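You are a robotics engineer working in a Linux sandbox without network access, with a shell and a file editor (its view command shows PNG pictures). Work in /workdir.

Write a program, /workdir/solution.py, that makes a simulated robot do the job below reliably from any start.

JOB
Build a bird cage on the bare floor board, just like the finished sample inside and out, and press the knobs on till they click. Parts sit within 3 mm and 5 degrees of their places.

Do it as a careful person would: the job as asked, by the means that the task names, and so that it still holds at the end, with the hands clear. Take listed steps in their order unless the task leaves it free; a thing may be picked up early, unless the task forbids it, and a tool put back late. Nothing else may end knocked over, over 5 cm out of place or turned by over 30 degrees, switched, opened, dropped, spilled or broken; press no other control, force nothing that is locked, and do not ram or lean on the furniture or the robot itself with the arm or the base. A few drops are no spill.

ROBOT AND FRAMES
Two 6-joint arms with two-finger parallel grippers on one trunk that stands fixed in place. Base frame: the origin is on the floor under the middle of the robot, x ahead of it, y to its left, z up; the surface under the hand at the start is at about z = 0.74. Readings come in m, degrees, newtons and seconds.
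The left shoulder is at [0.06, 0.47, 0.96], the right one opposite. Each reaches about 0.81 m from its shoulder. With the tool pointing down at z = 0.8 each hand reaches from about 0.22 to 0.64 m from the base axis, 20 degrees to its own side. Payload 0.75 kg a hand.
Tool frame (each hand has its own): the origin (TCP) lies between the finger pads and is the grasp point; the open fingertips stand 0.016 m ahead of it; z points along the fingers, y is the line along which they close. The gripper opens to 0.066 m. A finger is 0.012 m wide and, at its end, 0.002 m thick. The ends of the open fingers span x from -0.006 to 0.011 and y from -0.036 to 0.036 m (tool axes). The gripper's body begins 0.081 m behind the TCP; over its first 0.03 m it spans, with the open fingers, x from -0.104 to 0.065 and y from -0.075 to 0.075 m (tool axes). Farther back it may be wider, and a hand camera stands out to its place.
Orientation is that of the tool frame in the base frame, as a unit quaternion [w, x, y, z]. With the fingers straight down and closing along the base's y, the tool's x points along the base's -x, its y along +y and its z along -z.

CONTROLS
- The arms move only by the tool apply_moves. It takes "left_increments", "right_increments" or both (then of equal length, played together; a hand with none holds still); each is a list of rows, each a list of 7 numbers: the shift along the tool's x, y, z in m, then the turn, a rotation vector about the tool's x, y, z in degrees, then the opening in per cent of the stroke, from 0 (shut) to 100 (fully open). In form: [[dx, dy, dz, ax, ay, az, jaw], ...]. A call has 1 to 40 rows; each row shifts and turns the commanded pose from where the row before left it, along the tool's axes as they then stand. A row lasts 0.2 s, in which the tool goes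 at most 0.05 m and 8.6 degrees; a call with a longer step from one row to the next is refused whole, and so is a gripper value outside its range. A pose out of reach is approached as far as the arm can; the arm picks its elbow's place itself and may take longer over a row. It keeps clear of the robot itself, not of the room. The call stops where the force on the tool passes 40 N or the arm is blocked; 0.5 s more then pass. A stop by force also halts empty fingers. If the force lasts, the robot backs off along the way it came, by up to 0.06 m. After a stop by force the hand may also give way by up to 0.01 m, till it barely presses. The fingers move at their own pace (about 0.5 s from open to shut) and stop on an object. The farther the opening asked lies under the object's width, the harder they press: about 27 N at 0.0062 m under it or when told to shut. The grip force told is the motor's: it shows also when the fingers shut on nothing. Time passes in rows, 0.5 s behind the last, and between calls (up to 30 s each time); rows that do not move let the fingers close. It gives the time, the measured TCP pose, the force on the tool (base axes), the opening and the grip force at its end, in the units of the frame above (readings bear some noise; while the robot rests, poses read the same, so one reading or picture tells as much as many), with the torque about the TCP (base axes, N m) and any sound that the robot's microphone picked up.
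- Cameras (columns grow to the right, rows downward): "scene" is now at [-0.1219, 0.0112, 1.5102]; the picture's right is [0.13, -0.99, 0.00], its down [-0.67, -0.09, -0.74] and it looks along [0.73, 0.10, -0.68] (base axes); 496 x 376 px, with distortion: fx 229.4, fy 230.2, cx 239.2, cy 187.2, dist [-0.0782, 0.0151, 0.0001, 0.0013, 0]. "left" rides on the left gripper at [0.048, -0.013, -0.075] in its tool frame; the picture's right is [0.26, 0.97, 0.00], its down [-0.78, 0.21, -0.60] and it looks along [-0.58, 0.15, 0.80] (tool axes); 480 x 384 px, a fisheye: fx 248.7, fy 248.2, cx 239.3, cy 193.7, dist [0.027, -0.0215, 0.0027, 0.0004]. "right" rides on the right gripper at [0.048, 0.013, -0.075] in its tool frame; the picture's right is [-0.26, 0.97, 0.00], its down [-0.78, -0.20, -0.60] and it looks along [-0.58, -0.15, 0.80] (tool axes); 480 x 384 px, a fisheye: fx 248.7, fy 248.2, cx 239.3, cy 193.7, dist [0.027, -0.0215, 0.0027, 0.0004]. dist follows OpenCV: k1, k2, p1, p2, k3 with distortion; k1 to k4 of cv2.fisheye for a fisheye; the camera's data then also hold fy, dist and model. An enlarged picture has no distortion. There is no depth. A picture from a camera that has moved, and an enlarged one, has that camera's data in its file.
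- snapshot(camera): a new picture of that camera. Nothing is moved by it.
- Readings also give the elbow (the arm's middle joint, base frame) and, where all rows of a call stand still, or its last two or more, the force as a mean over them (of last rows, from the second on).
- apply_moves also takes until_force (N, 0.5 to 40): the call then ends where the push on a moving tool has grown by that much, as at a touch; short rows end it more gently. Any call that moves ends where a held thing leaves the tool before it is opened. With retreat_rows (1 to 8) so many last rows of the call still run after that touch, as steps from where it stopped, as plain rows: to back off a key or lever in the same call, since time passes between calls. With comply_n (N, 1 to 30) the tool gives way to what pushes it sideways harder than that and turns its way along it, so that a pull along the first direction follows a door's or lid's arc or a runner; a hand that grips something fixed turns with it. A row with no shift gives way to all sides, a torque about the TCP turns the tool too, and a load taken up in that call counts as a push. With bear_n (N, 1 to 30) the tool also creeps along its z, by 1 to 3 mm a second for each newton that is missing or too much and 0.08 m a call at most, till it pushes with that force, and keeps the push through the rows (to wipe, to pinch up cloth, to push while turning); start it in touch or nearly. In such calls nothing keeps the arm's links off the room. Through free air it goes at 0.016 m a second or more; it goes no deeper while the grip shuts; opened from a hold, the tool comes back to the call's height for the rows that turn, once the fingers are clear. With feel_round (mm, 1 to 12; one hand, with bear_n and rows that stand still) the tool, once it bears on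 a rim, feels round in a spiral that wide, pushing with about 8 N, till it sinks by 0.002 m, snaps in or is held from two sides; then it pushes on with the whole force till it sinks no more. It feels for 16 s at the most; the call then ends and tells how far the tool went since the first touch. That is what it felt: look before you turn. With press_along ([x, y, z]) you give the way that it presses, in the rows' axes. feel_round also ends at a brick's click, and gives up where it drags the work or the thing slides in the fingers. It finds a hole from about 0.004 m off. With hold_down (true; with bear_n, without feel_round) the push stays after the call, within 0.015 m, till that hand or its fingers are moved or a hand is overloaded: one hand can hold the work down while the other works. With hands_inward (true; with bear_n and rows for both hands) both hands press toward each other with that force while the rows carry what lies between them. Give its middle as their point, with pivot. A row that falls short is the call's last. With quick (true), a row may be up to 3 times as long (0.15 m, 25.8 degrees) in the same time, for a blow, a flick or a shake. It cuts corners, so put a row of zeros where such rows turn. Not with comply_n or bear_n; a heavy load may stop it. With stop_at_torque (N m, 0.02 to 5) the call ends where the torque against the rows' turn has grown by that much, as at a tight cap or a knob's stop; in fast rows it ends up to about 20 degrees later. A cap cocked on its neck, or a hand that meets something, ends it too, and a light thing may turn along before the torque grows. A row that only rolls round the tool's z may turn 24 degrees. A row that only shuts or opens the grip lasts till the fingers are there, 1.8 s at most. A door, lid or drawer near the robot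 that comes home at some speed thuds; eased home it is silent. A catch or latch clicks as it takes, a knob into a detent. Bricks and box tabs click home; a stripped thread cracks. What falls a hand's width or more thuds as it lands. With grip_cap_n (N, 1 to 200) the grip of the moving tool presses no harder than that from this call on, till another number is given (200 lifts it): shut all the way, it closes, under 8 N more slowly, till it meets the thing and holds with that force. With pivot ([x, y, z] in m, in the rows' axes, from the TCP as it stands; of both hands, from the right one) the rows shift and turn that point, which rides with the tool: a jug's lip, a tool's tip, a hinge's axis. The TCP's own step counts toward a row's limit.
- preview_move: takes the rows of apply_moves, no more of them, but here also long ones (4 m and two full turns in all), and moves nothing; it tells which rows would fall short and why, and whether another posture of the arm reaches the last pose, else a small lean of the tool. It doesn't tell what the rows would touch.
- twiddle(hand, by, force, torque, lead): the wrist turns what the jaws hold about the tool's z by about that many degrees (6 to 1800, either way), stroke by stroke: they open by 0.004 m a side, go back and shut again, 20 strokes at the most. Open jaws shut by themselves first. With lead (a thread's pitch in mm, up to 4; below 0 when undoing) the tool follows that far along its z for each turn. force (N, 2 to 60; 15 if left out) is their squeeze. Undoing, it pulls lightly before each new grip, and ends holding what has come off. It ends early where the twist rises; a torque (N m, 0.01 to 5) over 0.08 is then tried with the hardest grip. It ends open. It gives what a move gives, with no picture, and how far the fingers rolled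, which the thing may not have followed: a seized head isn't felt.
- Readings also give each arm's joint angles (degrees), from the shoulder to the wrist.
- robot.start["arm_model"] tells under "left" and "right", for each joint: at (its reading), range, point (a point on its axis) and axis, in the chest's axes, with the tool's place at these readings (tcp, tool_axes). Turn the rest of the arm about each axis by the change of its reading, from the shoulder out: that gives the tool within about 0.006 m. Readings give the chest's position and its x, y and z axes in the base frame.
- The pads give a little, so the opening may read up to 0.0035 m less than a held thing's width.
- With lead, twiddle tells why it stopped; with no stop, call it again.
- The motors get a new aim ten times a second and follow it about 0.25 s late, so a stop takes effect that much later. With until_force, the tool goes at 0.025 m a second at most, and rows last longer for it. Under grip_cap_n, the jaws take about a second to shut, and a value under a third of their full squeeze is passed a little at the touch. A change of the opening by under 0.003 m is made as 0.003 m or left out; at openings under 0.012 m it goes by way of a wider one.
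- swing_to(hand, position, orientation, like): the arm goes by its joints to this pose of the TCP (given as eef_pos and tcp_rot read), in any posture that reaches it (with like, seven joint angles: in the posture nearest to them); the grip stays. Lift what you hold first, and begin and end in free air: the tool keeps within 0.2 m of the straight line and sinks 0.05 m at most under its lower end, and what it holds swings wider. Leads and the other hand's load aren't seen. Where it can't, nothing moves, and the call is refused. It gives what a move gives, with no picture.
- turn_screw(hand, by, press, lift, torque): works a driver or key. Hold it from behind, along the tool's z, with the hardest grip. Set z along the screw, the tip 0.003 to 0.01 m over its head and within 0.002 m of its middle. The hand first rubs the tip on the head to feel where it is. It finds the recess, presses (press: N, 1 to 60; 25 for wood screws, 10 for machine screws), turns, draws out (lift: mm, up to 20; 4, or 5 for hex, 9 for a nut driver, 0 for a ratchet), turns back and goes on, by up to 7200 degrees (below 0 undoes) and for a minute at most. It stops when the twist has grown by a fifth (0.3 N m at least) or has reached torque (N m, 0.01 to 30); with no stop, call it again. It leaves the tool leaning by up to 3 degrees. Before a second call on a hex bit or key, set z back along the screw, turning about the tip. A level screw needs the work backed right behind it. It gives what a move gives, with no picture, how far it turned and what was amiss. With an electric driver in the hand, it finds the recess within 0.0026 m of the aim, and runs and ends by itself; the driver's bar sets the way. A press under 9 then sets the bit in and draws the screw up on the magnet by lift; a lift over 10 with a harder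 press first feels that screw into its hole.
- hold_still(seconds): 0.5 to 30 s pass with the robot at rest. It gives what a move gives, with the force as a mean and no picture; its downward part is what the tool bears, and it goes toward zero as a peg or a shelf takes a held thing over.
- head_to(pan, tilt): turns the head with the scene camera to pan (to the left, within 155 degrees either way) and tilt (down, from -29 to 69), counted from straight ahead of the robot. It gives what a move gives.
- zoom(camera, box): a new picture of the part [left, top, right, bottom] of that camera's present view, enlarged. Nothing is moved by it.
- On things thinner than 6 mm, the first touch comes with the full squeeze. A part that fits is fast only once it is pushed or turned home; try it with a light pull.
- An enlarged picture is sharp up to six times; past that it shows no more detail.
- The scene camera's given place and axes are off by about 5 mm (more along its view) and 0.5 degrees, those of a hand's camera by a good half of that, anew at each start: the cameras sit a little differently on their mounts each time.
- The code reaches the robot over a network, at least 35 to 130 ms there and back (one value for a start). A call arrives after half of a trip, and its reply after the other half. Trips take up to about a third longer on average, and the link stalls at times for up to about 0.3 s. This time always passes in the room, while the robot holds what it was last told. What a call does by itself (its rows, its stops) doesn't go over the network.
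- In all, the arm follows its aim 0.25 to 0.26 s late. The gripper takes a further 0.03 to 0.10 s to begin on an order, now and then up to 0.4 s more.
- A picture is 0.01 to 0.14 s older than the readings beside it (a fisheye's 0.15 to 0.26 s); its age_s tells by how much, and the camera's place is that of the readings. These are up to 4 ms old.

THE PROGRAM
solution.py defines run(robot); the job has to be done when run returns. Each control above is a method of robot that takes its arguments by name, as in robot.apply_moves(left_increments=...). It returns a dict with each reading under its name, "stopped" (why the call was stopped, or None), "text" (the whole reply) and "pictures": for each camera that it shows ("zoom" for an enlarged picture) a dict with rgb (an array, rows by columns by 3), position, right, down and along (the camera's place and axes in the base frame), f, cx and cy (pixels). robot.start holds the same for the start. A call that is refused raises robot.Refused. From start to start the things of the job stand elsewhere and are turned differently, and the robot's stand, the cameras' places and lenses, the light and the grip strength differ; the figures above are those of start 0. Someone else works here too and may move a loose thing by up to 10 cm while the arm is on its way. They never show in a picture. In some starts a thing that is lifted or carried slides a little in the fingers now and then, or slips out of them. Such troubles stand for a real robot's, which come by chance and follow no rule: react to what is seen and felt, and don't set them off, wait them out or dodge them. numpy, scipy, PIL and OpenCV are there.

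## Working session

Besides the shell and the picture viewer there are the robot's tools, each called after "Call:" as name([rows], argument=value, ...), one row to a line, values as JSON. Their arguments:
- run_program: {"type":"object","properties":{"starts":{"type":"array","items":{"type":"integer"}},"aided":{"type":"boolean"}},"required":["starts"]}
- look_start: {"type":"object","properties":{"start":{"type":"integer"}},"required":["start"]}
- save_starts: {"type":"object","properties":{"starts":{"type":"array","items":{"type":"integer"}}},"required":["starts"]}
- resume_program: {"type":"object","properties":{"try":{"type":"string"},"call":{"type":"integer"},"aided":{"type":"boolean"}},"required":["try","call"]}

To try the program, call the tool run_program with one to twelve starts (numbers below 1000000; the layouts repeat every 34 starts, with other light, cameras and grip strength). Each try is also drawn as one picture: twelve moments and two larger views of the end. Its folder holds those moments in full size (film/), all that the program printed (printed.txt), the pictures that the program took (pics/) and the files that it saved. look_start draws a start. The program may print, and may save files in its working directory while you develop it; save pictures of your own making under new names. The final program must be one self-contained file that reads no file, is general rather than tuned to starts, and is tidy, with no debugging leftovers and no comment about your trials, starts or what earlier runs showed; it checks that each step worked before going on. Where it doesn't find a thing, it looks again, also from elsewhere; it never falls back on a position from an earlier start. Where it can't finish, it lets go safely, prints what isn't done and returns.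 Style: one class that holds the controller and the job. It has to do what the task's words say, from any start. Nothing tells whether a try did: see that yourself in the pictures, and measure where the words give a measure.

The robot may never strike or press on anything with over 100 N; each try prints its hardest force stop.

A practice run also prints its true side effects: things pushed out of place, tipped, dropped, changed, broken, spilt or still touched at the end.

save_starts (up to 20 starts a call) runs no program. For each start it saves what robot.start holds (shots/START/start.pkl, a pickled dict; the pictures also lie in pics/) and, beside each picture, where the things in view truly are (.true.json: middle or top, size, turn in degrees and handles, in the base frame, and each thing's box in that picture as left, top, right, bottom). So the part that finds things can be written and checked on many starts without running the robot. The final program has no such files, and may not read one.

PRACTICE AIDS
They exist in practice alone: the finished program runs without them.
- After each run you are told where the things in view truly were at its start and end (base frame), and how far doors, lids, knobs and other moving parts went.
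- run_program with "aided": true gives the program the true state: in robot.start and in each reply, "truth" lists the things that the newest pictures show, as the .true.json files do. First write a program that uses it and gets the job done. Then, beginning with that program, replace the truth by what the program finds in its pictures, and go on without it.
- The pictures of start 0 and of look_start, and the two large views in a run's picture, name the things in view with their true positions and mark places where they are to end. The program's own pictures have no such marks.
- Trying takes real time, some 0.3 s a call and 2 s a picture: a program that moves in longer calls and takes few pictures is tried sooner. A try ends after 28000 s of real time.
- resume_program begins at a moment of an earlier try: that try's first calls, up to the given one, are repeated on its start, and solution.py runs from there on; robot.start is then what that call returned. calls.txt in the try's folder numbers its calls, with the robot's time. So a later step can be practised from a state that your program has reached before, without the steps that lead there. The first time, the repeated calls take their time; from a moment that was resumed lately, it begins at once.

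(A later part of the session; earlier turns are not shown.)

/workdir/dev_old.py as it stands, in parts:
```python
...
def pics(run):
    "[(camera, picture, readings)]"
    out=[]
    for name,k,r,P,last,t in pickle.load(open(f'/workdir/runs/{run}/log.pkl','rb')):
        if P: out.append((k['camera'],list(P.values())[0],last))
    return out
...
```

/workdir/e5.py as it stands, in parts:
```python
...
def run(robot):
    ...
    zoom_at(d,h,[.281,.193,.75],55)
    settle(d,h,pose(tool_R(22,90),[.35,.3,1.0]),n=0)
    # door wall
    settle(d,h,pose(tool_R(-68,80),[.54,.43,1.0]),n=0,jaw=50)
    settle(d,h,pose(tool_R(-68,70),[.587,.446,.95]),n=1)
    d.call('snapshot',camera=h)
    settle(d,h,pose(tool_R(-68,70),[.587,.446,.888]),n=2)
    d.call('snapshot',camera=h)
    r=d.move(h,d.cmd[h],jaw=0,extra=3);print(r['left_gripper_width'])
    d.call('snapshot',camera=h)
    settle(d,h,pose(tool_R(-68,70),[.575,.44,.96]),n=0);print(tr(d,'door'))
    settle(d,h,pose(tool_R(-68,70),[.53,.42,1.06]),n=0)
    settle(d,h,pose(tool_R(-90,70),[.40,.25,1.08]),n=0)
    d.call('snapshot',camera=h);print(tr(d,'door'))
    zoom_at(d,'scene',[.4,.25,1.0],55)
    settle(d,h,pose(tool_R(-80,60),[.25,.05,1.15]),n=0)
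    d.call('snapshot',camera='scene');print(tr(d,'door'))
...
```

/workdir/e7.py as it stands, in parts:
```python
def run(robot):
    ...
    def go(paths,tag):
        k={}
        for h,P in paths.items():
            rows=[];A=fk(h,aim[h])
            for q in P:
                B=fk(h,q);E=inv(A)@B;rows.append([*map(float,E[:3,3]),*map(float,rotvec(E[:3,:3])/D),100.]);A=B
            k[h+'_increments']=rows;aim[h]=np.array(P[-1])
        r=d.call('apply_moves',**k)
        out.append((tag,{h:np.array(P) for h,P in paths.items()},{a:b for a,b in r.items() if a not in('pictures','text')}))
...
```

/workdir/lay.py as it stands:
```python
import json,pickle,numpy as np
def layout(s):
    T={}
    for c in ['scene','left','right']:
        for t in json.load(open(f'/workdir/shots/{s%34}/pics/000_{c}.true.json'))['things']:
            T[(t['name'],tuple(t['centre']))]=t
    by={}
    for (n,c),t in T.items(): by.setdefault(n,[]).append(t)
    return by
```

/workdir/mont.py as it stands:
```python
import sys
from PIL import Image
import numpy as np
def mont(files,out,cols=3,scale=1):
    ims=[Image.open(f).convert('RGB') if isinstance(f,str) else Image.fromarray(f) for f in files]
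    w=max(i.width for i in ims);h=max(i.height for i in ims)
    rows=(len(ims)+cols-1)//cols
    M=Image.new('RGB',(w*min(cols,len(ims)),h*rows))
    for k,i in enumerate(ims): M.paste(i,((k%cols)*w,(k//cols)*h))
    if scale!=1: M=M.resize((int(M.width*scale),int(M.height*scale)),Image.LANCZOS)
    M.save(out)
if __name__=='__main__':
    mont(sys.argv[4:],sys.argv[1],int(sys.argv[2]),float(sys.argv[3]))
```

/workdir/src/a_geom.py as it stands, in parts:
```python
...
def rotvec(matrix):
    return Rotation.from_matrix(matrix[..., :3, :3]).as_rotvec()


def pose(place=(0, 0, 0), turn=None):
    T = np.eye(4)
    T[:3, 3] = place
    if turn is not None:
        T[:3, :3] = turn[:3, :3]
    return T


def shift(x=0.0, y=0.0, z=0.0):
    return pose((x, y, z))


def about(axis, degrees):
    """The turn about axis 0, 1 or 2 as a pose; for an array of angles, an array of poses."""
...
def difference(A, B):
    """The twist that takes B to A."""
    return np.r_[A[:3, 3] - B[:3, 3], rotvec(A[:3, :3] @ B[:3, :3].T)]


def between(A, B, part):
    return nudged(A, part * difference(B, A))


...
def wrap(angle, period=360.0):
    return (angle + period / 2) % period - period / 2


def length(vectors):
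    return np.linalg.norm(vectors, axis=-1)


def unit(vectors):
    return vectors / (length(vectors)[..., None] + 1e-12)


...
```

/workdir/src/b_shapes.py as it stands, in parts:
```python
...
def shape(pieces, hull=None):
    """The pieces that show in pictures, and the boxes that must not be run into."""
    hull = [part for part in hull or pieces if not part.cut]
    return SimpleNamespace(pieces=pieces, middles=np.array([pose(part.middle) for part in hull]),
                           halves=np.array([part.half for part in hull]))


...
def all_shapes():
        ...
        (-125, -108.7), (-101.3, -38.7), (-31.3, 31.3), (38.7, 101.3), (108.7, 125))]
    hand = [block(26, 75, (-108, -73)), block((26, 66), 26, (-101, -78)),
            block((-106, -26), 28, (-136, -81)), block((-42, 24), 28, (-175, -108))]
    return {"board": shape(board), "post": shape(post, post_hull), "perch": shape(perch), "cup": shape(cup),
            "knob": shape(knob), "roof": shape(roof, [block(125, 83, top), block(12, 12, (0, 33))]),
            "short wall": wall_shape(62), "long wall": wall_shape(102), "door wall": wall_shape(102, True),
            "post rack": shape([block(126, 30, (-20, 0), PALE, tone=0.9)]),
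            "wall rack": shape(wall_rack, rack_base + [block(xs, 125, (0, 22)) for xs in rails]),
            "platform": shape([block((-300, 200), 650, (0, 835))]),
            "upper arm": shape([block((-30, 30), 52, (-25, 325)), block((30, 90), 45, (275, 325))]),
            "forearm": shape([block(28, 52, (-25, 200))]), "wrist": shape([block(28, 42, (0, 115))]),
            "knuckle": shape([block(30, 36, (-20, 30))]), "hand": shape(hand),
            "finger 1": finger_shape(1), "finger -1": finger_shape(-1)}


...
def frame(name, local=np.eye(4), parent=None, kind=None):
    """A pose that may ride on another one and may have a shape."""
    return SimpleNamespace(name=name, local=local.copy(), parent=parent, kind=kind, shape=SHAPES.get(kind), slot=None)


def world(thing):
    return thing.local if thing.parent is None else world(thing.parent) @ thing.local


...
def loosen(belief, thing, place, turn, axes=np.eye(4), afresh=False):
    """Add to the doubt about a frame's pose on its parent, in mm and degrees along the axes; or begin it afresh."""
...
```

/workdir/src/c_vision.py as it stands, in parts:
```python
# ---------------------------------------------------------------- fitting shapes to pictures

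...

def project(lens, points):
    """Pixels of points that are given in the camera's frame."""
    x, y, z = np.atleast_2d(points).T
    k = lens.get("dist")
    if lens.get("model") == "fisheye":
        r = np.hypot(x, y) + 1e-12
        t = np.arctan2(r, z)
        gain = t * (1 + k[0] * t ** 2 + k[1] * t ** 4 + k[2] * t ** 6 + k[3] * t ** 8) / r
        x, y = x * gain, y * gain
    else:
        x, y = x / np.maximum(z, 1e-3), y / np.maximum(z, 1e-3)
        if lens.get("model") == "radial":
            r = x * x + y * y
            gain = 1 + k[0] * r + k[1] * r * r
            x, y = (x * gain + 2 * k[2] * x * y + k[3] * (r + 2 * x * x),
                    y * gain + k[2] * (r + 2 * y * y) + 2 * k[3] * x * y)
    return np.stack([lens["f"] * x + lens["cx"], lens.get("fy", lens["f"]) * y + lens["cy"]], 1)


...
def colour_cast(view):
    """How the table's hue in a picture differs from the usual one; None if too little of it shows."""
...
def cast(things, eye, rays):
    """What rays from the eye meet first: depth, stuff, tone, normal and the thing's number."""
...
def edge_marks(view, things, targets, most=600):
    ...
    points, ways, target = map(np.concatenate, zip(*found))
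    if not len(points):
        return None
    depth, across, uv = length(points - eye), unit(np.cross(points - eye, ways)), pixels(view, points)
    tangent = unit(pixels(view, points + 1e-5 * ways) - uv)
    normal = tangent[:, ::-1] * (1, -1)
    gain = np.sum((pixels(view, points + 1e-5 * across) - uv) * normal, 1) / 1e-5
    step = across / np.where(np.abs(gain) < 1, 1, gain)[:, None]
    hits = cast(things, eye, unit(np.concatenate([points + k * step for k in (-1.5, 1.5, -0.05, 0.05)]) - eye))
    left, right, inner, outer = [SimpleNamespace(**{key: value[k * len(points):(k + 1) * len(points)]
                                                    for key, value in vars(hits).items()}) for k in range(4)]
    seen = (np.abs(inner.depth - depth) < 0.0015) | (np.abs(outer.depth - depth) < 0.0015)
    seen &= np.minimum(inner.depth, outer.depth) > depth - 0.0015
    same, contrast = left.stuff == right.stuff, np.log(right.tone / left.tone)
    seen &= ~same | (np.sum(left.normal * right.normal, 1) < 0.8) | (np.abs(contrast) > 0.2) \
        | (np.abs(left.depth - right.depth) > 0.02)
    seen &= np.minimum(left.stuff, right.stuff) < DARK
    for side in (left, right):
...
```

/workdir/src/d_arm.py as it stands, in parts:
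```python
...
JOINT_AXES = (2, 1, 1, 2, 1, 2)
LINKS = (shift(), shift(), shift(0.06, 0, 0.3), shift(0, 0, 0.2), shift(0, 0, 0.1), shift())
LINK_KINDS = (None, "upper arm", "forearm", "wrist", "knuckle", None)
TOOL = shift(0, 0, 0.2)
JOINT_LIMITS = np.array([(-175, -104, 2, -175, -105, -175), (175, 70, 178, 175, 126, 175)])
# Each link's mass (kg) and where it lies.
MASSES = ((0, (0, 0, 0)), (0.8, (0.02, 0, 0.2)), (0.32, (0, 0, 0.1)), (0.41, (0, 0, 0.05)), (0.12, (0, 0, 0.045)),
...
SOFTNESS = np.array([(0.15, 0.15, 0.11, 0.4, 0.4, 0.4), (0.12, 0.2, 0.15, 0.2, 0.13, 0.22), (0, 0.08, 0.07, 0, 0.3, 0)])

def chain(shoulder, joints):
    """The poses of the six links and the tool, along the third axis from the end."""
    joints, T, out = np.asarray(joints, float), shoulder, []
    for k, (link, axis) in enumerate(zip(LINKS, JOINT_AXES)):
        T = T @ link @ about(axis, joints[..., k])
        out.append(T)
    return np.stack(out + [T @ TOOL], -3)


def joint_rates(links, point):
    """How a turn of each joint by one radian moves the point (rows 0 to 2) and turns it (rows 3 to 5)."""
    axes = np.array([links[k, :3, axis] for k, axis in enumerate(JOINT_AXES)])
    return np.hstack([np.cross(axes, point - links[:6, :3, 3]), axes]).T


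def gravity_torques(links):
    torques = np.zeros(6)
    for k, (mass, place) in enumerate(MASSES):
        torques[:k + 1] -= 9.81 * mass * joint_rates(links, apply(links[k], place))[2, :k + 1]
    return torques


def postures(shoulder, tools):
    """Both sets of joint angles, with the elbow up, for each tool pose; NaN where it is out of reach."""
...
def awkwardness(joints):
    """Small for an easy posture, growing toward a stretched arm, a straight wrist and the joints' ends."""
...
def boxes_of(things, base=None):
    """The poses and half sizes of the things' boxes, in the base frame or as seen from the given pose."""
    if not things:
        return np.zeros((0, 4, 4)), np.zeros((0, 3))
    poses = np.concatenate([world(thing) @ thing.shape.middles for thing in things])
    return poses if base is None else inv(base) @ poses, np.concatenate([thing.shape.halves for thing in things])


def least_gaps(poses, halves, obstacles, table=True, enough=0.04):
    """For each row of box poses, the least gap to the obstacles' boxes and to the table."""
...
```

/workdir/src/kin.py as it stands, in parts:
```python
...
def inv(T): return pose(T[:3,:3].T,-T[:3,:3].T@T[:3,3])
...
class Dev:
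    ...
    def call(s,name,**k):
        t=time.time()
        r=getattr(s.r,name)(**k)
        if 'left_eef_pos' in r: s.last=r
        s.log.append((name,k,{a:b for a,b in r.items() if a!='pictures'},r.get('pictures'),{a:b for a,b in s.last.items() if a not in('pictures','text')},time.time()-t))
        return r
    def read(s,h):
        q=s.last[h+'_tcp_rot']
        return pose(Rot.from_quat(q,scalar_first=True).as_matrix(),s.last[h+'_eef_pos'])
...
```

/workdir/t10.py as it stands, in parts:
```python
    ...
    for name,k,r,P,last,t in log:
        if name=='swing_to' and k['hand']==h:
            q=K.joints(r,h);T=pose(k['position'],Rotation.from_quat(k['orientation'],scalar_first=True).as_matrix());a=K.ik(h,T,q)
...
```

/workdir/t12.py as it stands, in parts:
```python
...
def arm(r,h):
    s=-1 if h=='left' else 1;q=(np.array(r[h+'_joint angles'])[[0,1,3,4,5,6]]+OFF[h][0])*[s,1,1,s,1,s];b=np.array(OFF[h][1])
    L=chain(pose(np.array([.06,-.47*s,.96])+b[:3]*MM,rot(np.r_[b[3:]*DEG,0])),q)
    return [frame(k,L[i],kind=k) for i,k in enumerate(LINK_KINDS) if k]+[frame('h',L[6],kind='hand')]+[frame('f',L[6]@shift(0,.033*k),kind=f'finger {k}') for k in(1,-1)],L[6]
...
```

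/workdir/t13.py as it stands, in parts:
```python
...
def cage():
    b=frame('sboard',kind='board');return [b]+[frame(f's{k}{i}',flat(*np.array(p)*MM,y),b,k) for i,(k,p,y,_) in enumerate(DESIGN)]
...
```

View /workdir/start0/pics/000_scene.png

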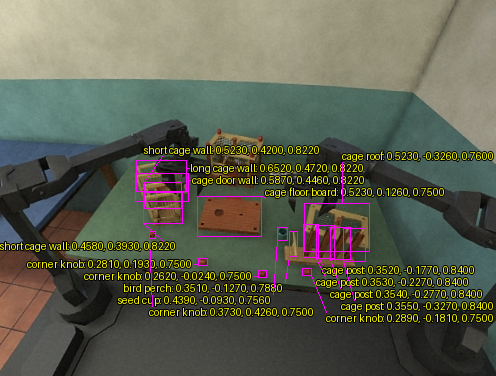

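```bash
cd /workdir && ls runs/010_start0/pics | head -60; python3 - <<'E'
from dev import *
P=pics('010_start0')
for i,(c,p,r) in enumerate(P): print(i,c,p.get('model'),p['rgb'].shape,np.round(p['position'],2),round(p['f']))
mont([p['rgb'] for c,p,r in P[:16]],'m.png',4,0.8)
E
```

```text
000_left.json
000_left.png
000_right.json
000_right.png
000_scene.json
000_scene.png
003_scene.json
003_scene.png
004_zoom.json
004_zoom.png
005_zoom.json
005_zoom.png
006_zoom.json
006_zoom.png
007_zoom.json
007_zoom.png
010_left.json
010_left.png
011_zoom.json
011_zoom.png
015_left.json
015_left.png
016_zoom.json
016_zoom.png
019_left.json
019_left.png
020_zoom.json
020_zoom.png
024_left.json
024_left.png
025_zoom.json
025_zoom.png
028_left.json
028_left.png
029_zoom.json
029_zoom.png
033_left.json
033_left.png
034_zoom.json
034_zoom.png
037_left.json
037_left.png
038_zoom.json
038_zoom.png
042_left.json
042_left.png
043_zoom.json
043_zoom.png
046_left.json
046_left.png
047_zoom.json
047_zoom.png
051_left.json
051_left.png
052_zoom.json
052_zoom.png
055_left.json
055_left.png
056_zoom.json
056_zoom.png
0 scene radial (376, 496, 3) [-0.12  0.01  1.51] 229
1 scene None (375, 496, 3) [-0.12  0.01  1.51] 854
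2 scene None (375, 496, 3) [-0.12  0.01  1.51] 827
3 scene None (375, 496, 3) [-0.12  0.01  1.51] 840
4 scene None (375, 496, 3) [-0.12  0.01  1.51] 830
5 left fisheye (384, 480, 3) [0.32 0.16 1.13] 249
6 left None (480, 480, 3) [0.32 0.16 1.13] 627
7 left fisheye (384, 480, 3) [0.36 0.21 1.02] 249
8 left None (480, 480, 3) [0.36 0.21 1.02] 619
9 left fisheye (384, 480, 3) [0.33 0.3  1.08] 249
10 left None (480, 480, 3) [0.33 0.3  1.08] 636
11 left fisheye (384, 480, 3) [0.46 0.3  1.07] 249
12 left None (480, 480, 3) [0.46 0.3  1.07] 550
13 left fisheye (384, 480, 3) [0.22 0.17 1.04] 249
14 left None (480, 480, 3) [0.22 0.17 1.04] 618
15 left fisheye (384, 480, 3) [0.33 0.5  1.04] 249
16 left None (480, 480, 3) [0.33 0.5  1.04] 596
17 left fisheye (384, 480, 3) [0.29 0.08 1.07] 249
18 left None (480, 480, 3) [0.29 0.08 1.07] 605
19 left fisheye (384, 480, 3) [0.48 0.37 1.06] 249
20 left None (480, 480, 3) [0.48 0.37 1.06] 589
21 left fisheye (384, 480, 3) [0.36 0.08 1.07] 249
22 left None (480, 480, 3) [0.36 0.08 1.07] 615
23 left fisheye (384, 480, 3) [0.37 0.32 1.1 ] 249
24 left None (480, 480, 3) [0.37 0.32 1.1 ] 595
25 left fisheye (384, 480, 3) [0.21 0.42 1.11] 249
26 left None (480, 480, 3) [0.21 0.42 1.11] 624
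27 left fisheye (384, 480, 3) [0.37 0.51 1.08] 249
28 left None (480, 480, 3) [0.37 0.51 1.08] 590
29 left fisheye (384, 480, 3) [0.17 0.16 1.09] 249
30 left None (480, 480, 3) [0.17 0.16 1.09] 621
31 left fisheye (384, 480, 3) [0.34 0.17 1.1 ] 249
32 left None (480, 480, 3) [0.34 0.17 1.1 ] 618
33 left fisheye (384, 480, 3) [0.24 0.25 1.07] 249
34 left None (480, 480, 3) [0.24 0.25 1.07] 599
35 left fisheye (384, 480, 3) [0.53 0.54 1.09] 249
36 left None (480, 480, 3) [0.53 0.54 1.09] 609
37 left fisheye (384, 480, 3) [0.25 0.35 1.07] 249
38 left None (480, 480, 3) [0.25 0.35 1.07] 597
39 left fisheye (384, 480, 3) [0.24 0.16 1.09] 249
40 left None (480, 480, 3) [0.24 0.16 1.09] 607
41 left fisheye (384, 480, 3) [0.3  0.27 1.09] 249
42 left None (480, 480, 3) [0.3  0.27 1.09] 622
43 left fisheye (384, 480, 3) [0.47 0.27 1.07] 249
44 left None (480, 480, 3) [0.47 0.27 1.07] 630
45 left fisheye (384, 480, 3) [0.38 0.5  1.08] 249
46 left None (480, 480, 3) [0.38 0.5  1.08] 620
47 left fisheye (384, 480, 3) [0.52 0.22 1.11] 249
48 left None (480, 480, 3) [0.52 0.22 1.11] 634
49 right fisheye (384, 480, 3) [ 0.52 -0.24  1.07] 249
50 right None (480, 480, 3) [ 0.52 -0.24  1.07] 621
51 right fisheye (384, 480, 3) [ 0.39 -0.41  1.06] 249
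52 right None (480, 480, 3) [ 0.39 -0.41  1.06] 634
53 right fisheye (384, 480, 3) [ 0.36 -0.52  1.09] 249
54 right None (480, 480, 3) [ 0.36 -0.52  1.09] 602
55 right fisheye (384, 480, 3) [ 0.3  -0.59  1.08] 249
56 right None (480, 480, 3) [ 0.3  -0.59  1.08] 619
57 right fisheye (384, 480, 3) [ 0.19 -0.24  1.09] 249
58 right None (480, 480, 3) [ 0.19 -0.24  1.09] 640
59 right fisheye (384, 480, 3) [ 0.2  -0.15  1.06] 249
60 right None (480, 480, 3) [ 0.2  -0.15  1.06] 624
61 right fisheye (384, 480, 3) [ 0.3  -0.23  1.05] 249
62 right None (480, 480, 3) [ 0.3  -0.23  1.05] 598
63 right fisheye (384, 480, 3) [ 0.4  -0.51  1.04] 249
64 right None (480, 480, 3) [ 0.4  -0.51  1.04] 627
65 right fisheye (384, 480, 3) [ 0.18 -0.61  1.09] 249
66 right None (480, 480, 3) [ 0.18 -0.61  1.09] 621
67 right fisheye (384, 480, 3) [ 0.29 -0.32  1.04] 249
68 right None (480, 480, 3) [ 0.29 -0.32  1.04] 623
69 right fisheye (384, 480, 3) [ 0.31 -0.36  1.12] 249
70 right None (480, 480, 3) [ 0.31 -0.36  1.12] 577
71 right fisheye (384, 480, 3) [ 0.18 -0.44  1.11] 249
72 right None (480, 480, 3) [ 0.18 -0.44  1.11] 612
73 right fisheye (384, 480, 3) [ 0.4  -0.36  1.07] 249
74 right None (480, 480, 3) [ 0.4  -0.36  1.07] 624
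75 right fisheye (384, 480, 3) [ 0.23 -0.34  1.09] 249
76 right None (480, 480, 3) [ 0.23 -0.34  1.09] 569
77 right fisheye (384, 480, 3) [ 0.32 -0.29  1.11] 249
78 right None (480, 480, 3) [ 0.32 -0.29  1.11] 611
79 right fisheye (384, 480, 3) [ 0.32 -0.12  1.09] 249
80 right None (480, 480, 3) [ 0.32 -0.12  1.09] 599
81 right fisheye (384, 480, 3) [ 0.37 -0.37  1.1 ] 249
82 right None (480, 480, 3) [ 0.37 -0.37  1.1 ] 600
83 right fisheye (384, 480, 3) [ 0.41 -0.62  1.04] 249
84 right None (480, 480, 3) [ 0.41 -0.62  1.04] 587
85 right fisheye (384, 480, 3) [ 0.38 -0.26  1.06] 249
86 right None (480, 480, 3) [ 0.38 -0.26  1.06] 608
87 right fisheye (384, 480, 3) [ 0.26 -0.31  1.11] 249
88 right None (480, 480, 3) [ 0.26 -0.31  1.11] 613
89 right fisheye (384, 480, 3) [ 0.16 -0.31  1.09] 249
90 right None (480, 480, 3) [ 0.16 -0.31  1.09] 605
91 right fisheye (384, 480, 3) [ 0.19 -0.17  1.09] 249
92 right None (480, 480, 3) [ 0.19 -0.17  1.09] 623
93 left fisheye (384, 480, 3) [0.34 0.13 1.01] 249
94 scene None (375, 496, 3) [-0.12  0.01  1.51] 695
95 left fisheye (384, 480, 3) [0.34 0.13 1.01] 249
96 scene None (375, 496, 3) [-0.12  0.01  1.51] 695
```

View /workdir/m.png

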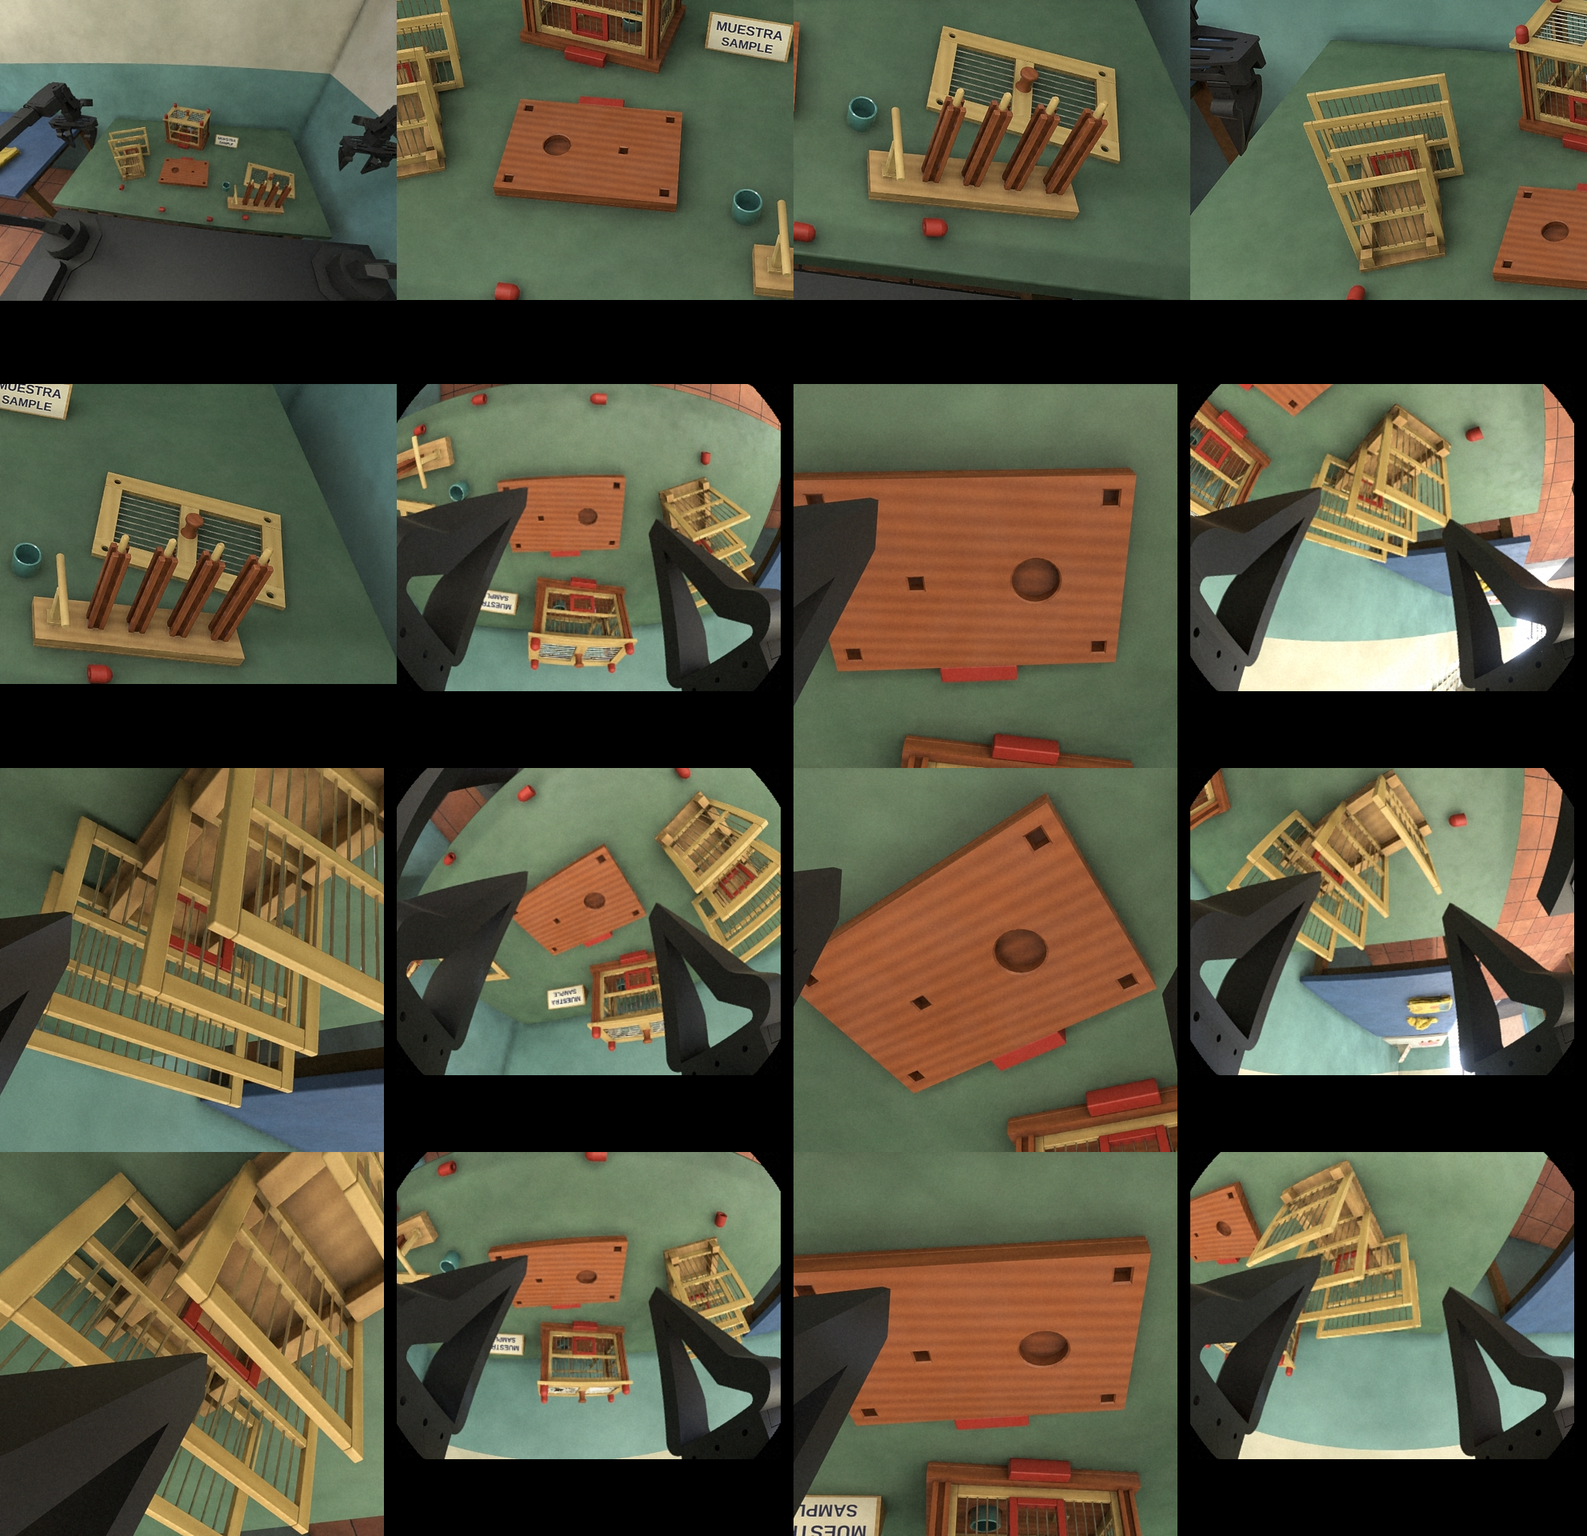

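```bash
cd /workdir && python3 - <<'E'
s=open('src/c_vision.py').read()
s=s.replace("""    hits = cast(things, eye, unit(np.concatenate([points + k * step for k in (-1.5, 1.5, -0.05, 0.05)]) - eye))
""","""    beside = np.concatenate([points - 1.5 * step, points + 1.5 * step, points - 1e-5 * across, points + 1e-5 * across])
    hits = cast(things, eye, unit(beside - eye))
""")
s=s.replace("""def project(lens, points):""","""def lens_pose(lens):
    axes = Rotation.from_matrix(np.array([lens["right"], lens["down"], lens["along"]], float).T)
    return pose(lens["position"], axes.as_matrix())


def project(lens, points):""")
open('src/c_vision.py','w').write(s)
s=open('src/d_arm.py').read()
s=s.replace("""# Each link's mass""","""JOINT_DOUBT = (0.7, 0.6, 0.7, 2.2, 1.7, 4.0)
STROKE = 0.066
# Each link's mass""")
open('src/d_arm.py','w').write(s)
E
cat > src/e_move.py <<'E'
# ---------------------------------------------------------------- the robot at its job

class CageBuilder:
    """Controls the arms and the cameras, and builds the cage. A step that fails raises RuntimeError."""

    def __init__(self, robot):
        self.robot = robot
        self.chance = np.random.default_rng(0)
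        self.belief = SimpleNamespace(frames=[], cov=np.zeros((0, 0)))
        self.arms = [self.new_arm("left", -1), self.new_arm("right", 1)]
        self.read(robot.start)
        for arm in self.arms:
            arm.camera = self.new_camera(arm.name, robot.start["pictures"][arm.name], arm.tool)
            arm.bracket = arm.camera.local.copy()
            loosen(self.belief, arm.camera, 5, 0.3)
        self.head = self.board = None
        self.things = [frame("platform", kind="platform")]
        self.parts, self.places = [], []

    def new_arm(self, name, side):
        arm = SimpleNamespace(name=name, side=side, signs=np.array([side, 1, 1, side, 1, side]), seats=[], links=[],
                              mount=shift(0.06, -0.47 * side, 0.96), jaw=100.0, squeeze=200, aim=None, held=None,
                              lag=np.tile([0.0, 1.0, 1.0], (6, 1)), lag_cov=np.tile(np.diag([0.003, 0.03, 0.06]), (6, 1, 1)))
        arm.shoulder = link = frame(name + " shoulder", arm.mount)
        loosen(self.belief, link, 4, 0.35)
        for axis, kind, deviation in zip(JOINT_AXES, LINK_KINDS, JOINT_DOUBT):
            arm.seats.append(frame(name + " joint", parent=link))
            link = frame(name + " link", parent=arm.seats[-1], kind=kind)
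            loosen(self.belief, link, 0, deviation * np.eye(3)[axis])
            arm.links.append(link)
        arm.tool = frame(name + " hand", TOOL, link, "hand")
        loosen(self.belief, arm.tool, 0.3, 0.06)
        arm.fingers = [frame(f"{name} finger {s}", parent=arm.tool, kind=f"finger {s}") for s in (1, -1)]
        arm.body = [link for link in arm.links if link.shape] + [arm.tool] + arm.fingers
        return arm

    def new_camera(self, name, lens, parent=None):
        camera = frame(name, parent=parent)
        put(camera, lens_pose(lens))
        camera.lens, camera.tint = lens, np.zeros(2)
        tint = colour_cast(SimpleNamespace(lens=lens, camera=camera, rgb=lens["rgb"].astype(np.float32)))
        camera.tints = [] if tint is None else [tint]
        return camera

    def other(self, arm):
        return self.arms[arm is self.arms[0]]

    # ------------------------------------------------------------ readings

    def call(self, control, **arguments):
        reply = getattr(self.robot, control)(**arguments)
        if "left_eef_pos" in reply:
            self.read(reply)
        return reply

    def read(self, reply):
        for arm in self.arms:
            arm.joints = np.delete(reply[arm.name + "_joint angles"], 2) * arm.signs
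            turn = Rotation.from_quat(np.roll(reply[arm.name + "_tcp_rot"], -1)).as_matrix()
            self.refine_joints(arm, pose(reply[arm.name + "_eef_pos"], turn), 0.05)
            arm.width = reply[arm.name + "_gripper_width"]
            for finger, side in zip(arm.fingers, (1, -1)):
                finger.local = shift(0, side * arm.width / 2)

    @staticmethod
    def refine_joints(arm, tool, degrees):
        """Make the rounded joint readings agree with a reading of the tool's pose that is good to so many degrees."""
        links = chain(arm.mount, arm.joints)
        weight = 1 / np.repeat([0.1 * MM, degrees * DEG], 3)
        rates = joint_rates(links, tool[:3, 3]) * DEG * weight[:, None]
        arm.joints = arm.joints + np.linalg.solve(rates.T @ rates + np.eye(6) / 0.04 ** 2,
                                                  rates.T @ (weight * difference(tool, links[6])))
        for seat, link, axis, angle in zip(arm.seats, LINKS, JOINT_AXES, arm.joints):
            seat.local = link @ about(axis, angle)

    @staticmethod
    def offsets(arm):
        """How far the joints truly stand from their readings."""
        return rotvec(np.array([link.local for link in arm.links]))[np.arange(6), JOINT_AXES] / DEG

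    def links_at(self, arm, joints):
        return chain(world(arm.shoulder), joints + self.offsets(arm))

    def joints_for(self, arm, tools):
        return wrap(postures(world(arm.shoulder), tools) - self.offsets(arm))

    # ------------------------------------------------------------ room to move

    def obstacles(self, arm, but=(), other_arm=True):
        things = self.things + (self.other(arm).body if other_arm else [])
        return boxes_of([thing for thing in things if thing is not arm.held and not any(thing is b for b in but)])

    def gaps(self, arm, joints, obstacles, width=None):
        """The least gap round the arm and its hand for each set of joint angles."""
        links = self.links_at(arm, joints)
        width = np.broadcast_to(arm.width if width is None else width, len(links))
        carriers = [links[:, k] for k, kind in enumerate(LINK_KINDS) if kind] + [links[:, 6]]
        for side in (1, -1):
            carriers.append(links[:, 6].copy())
            carriers[-1][:, :3, 3] += side * width[:, None] / 2 * links[:, 6, :3, 1]
        poses = np.concatenate([T[:, None] @ part.shape.middles for T, part in zip(carriers, arm.body)], 1)
        return least_gaps(poses, np.concatenate([part.shape.halves for part in arm.body]), obstacles)

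    def loaded_gaps(self, arm, joints, obstacles):
        gaps = self.gaps(arm, joints, obstacles)
        if arm.held:
            poses = self.links_at(arm, joints)[:, 6:] @ arm.held.local @ arm.held.shape.middles
            gaps = np.minimum(gaps, least_gaps(poses, arm.held.shape.halves, obstacles))
        return gaps

    def route(self, arm, goal, margin=0.02):
        """Joint angles to pass through on a free way to the goal, from a random road map that is checked lazily."""
        obstacles, ends = self.obstacles(arm), np.array([arm.joints, goal])
        end_gaps = self.loaded_gaps(arm, ends, obstacles)
        ups = self.links_at(arm, ends)[:, 6, 2, :3]

        def free(joints):
            away = length((joints[:, None] - ends) * JOINT_SWEEP)
            need = np.minimum(margin, (end_gaps - 0.003 + 0.12 * away).min(1))
            tools = self.links_at(arm, joints)[:, 6]
            level = (tools[:, 2, :3] @ ups.T).max(1) > (0.7 if arm.held else 0)
            return (self.loaded_gaps(arm, joints, obstacles) >= need) & level & (tools[:, 0, 3] > 0.12)

        nodes, blocked, clear = ends, [], set()
        for count, spread in ((0, 0), (60, 0.5), (120, 1.0), (250, 1.5)):
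            part = np.clip(self.chance.uniform(-0.25, 1.25, (count, 1)), 0, 1)
            more = ends[0] + part * (ends[1] - ends[0]) + spread * self.chance.uniform(0.2, 1, (count, 1)) * (
                self.chance.standard_normal((count, 6)) * (18, 16, 22, 14, 16, 16) + (0, -22, 8, 0, 0, 0))
            more = more[np.isfinite(awkwardness(more))]
            nodes = np.vstack([nodes, more[free(more)]]) if len(more) else nodes
            spans = length((nodes[:, None] - nodes) * JOINT_SWEEP)
            cost = spans + 0.06
            for _ in range(1 + count):
                for i, j in blocked:
                    cost[i, j] = cost[j, i] = 0
                before, way = dijkstra(cost, indices=1, return_predecessors=True)[1], [0]
                if before[0] < 0:
                    break
                while way[-1] != 1:
                    way.append(before[way[-1]])
                for i, j in zip(way, way[1:]):
                    if (i, j) not in clear:
                        if not free(np.linspace(nodes[i], nodes[j], 3 + int(spans[i, j] / 0.012))).all():
                            blocked.append((i, j))
                            break
                        clear.add((i, j))
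                else:
                    return nodes[way]
        return None

    # ------------------------------------------------------------ moving

    def paced(self, arm, knots, pace):
        """Joint angles for each row along the knots, easing in and out; a pace of 1 is about 0.15 m/s."""
        tools = self.links_at(arm, knots)[:, 6]
        turns = length(rotvec(inv(tools[:-1]) @ tools[1:])) / DEG
        steps = np.max([length(np.diff(tools[:, :3, 3], axis=0)) / 0.03, turns / 5.5,
                        np.abs(np.diff(knots, axis=0)).max(1) / 7], axis=0)
        total = np.r_[0, np.cumsum(steps + 1e-9)]
        count = int(1.2 * total[-1] / pace) + 2
        speed = np.minimum(np.minimum(np.arange(count) + 1, count - np.arange(count) - 0.5), 3.5)
        return np.stack([np.interp(np.cumsum(speed) / speed.sum() * total[-1], total, q) for q in knots.T], 1)

    @staticmethod
    def lag_terms(arm, joints, direction, force):
        """The parts of each joint's lag behind its command: a constant, its give under load, and its friction."""
        links = chain(arm.mount, joints)
        torques = gravity_torques(links) - np.asarray(force) @ joint_rates(links, links[6, :3, 3])[:3]
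        band = SOFTNESS[1] + SOFTNESS[2] * np.abs(torques)
        return np.stack([np.ones(6), SOFTNESS[0] * torques, -direction * band], 1)

    def drive(self, arm, path, force=(0, 0, 0), touching=False):
        """Command joint angles row by row, ahead of them by their lag; with a force, so that the tool pushes so."""
        rows, steps = [], np.diff(np.vstack([arm.joints, path]), axis=0)
        ahead = np.cumsum(np.abs(steps), 0)[-1] > 0.025
        for k, (joints, step) in enumerate(zip(path, steps)):
            terms = self.lag_terms(arm, joints, np.sign(step) * ahead, np.multiply(force, (k + 1) / len(path)))
            command = joints - np.sum(terms * arm.lag, 1)
            start, goal = arm.aim, chain(arm.mount, command)[6]
            twist = difference(goal, start)
            count = 1 + int(max(length(twist[:3]) / 0.049, length(twist[3:]) / DEG / 8.4))
            for part in np.arange(1, count + 1) / count:
                row = inv(arm.aim) @ between(start, goal, part)
                rows.append([*row[:3, 3].tolist(), *(rotvec(row) / DEG).tolist(), arm.jaw])
                arm.aim = arm.aim @ row
        reply = self.send(arm, rows)
        if not touching and np.abs(arm.joints - path[-1]).max() < 1:
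            self.learn_lag(arm, terms, arm.joints - command, np.abs(steps[-4:].sum(0)) > 0.3)
        return reply

    def send(self, arm, rows, **options):
        """Run rows; after a stop the commanded pose is no longer known well."""
        sounds = ""
        for first in range(0, len(rows), 40):
            reply = self.call("apply_moves", **{arm.name + "_increments": rows[first:first + 40]}, **options)
            sounds += reply["text"]
            if reply["stopped"]:
                arm.aim, arm.adrift = chain(arm.mount, arm.joints)[6], True
                break
        loosen(self.belief, arm.tool, 0.08, 0.02)
        return SimpleNamespace(stopped=reply["stopped"], text=sounds)

    @staticmethod
    def learn_lag(arm, terms, lags, moved):
        for k in np.flatnonzero(moved):
            spread = arm.lag_cov[k] @ terms[k]
            gain = spread / (terms[k] @ spread + 0.13 ** 2)
            arm.lag[k] += gain * np.clip(lags[k] - terms[k] @ arm.lag[k], -0.4, 0.4)
            arm.lag_cov[k] += np.eye(3) * 2e-5 - np.outer(gain, spread)

    def swing(self, arm, joints):
        """Go to joint angles by the robot's own joint move, after which the commanded pose is known."""
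        T = chain(arm.mount, joints)[6]
        turn = np.roll(Rotation.from_matrix(T[:3, :3]).as_quat(), 1)
        try:
            self.call("swing_to", hand=arm.name, position=T[:3, 3].tolist(), orientation=turn.tolist(),
                      like=np.insert(joints * arm.signs, 2, 0).tolist())
        except self.robot.Refused as refusal:
            raise RuntimeError(f"the {arm.name} arm can't swing: {refusal}") from refusal
        arm.aim, arm.adrift = T, False

    def travel(self, arm, goal):
        """Go through free air to the joint angles."""
        for _ in range(3):
            if arm.adrift and self.loaded_gaps(arm, arm.joints[None], self.obstacles(arm))[0] > 0.02:
                self.swing(arm, arm.joints)
            way = self.route(arm, goal)
            if way is None and not self.parked(self.other(arm)) and not self.other(arm).held:
                self.park(self.other(arm))
                way = self.route(arm, goal)
            if way is None:
                way = self.route(arm, goal, 0.008)
            if way is None:
                raise RuntimeError(f"the {arm.name} arm finds no free way")
            legs = [self.paced(arm, np.linspace(a, b, 12), 0.8 if arm.held else 1.2) for a, b in zip(way, way[1:])]
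            self.drive(arm, np.vstack(legs))
            arm.tool.local = TOOL.copy()
            loosen(self.belief, arm.tool, 0.3, 0.06, afresh=True)
            if np.abs(arm.joints - goal).max() < 3 and not arm.adrift:
                return
            arm.adrift = True
        raise RuntimeError(f"the {arm.name} arm doesn't get to its goal")

    def line(self, arm, *goals):
        """Joint angles that take the tool along straight lines through the poses; None if it can't go so."""
        tools = [world(arm.tool)]
        for goal in goals:
            start, twist = tools[-1], difference(goal, tools[-1])
            count = 1 + int(length(twist[:3]) / 0.008 + length(twist[3:]) / DEG / 3)
            tools += [between(start, goal, part) for part in np.arange(1, count + 1) / count]
        knots = self.joints_for(arm, np.array(tools) @ inv(arm.tool.local) @ TOOL)[:, int(arm.joints[4] < 0)]
        knots[0] = arm.joints
        inside = np.all((knots > JOINT_LIMITS[0] + 1) & (knots < JOINT_LIMITS[1] - 1))
        return knots if inside and np.abs(np.diff(knots, axis=0)).max() < 20 else None

    def slide(self, arm, *goals, pace=0.4, **how):
        knots = self.line(arm, *goals)
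        if knots is None:
            raise RuntimeError(f"the {arm.name} arm can't move straight there")
        return self.drive(arm, self.paced(arm, knots, pace), **how)

    def set_jaws(self, arm, width, squeeze=None):
        """Open or shut the fingers to a width, pressing no harder than the squeeze."""
        arm.jaw = float(np.clip(100 * width / STROKE, 0, 100))
        options = {} if squeeze in (None, arm.squeeze) else {"grip_cap_n": squeeze}
        arm.squeeze = squeeze or arm.squeeze
        return self.send(arm, [[0.0] * 6 + [arm.jaw]] * 3, **options)

    @staticmethod
    def parking(arm):
        return np.array([-8.0 * arm.side, -25, 100, 0, 95, 0])

    def parked(self, arm):
        return np.abs(arm.joints - self.parking(arm)).max() < 4

    def park(self, arm):
        if not self.parked(arm):
            self.travel(arm, self.parking(arm))

E
python3 - <<'E'
s=open('/workdir/src/d_arm.py').read()
s=s.replace("""STROKE = 0.066
""","""JOINT_SWEEP = np.array([0.55, 0.55, 0.45, 0.25, 0.3, 0.15]) * DEG  # about how far a degree moves the hand and its load
STROKE = 0.066
""")
open('/workdir/src/d_arm.py','w').write(s)
E
cd /workdir; python3 - <<'E'
from dev import *
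for s in (-1,1):
    q=np.array([-8.*s,-25,100,0,95,0]);L=chain(shift(.06,-.47*s,.96),q);print(L[6],L[2,:3,3]);print(postures(shift(.06,-.47*s,.96),L[6]))
E
```

```text
[[-0.98 -0.14  0.17  0.31]
 [-0.14  0.99  0.02  0.51]
 [-0.17  0.   -0.98  1.14]
 [ 0.    0.    0.    1.  ]] [-0.01  0.46  1.26]
[[   8.  -25.  100.    0.   95.   -0.]
 [   8.  -25.  100. -180.  -95.  180.]]
[[-0.98  0.14  0.17  0.31]
 [ 0.14  0.99 -0.02 -0.51]
 [-0.17  0.   -0.98  1.14]
 [ 0.    0.    0.    1.  ]] [-0.01 -0.46  1.26]
[[  -8.  -25.  100.   -0.   95.    0.]
 [  -8.  -25.  100.  180.  -95. -180.]]
```

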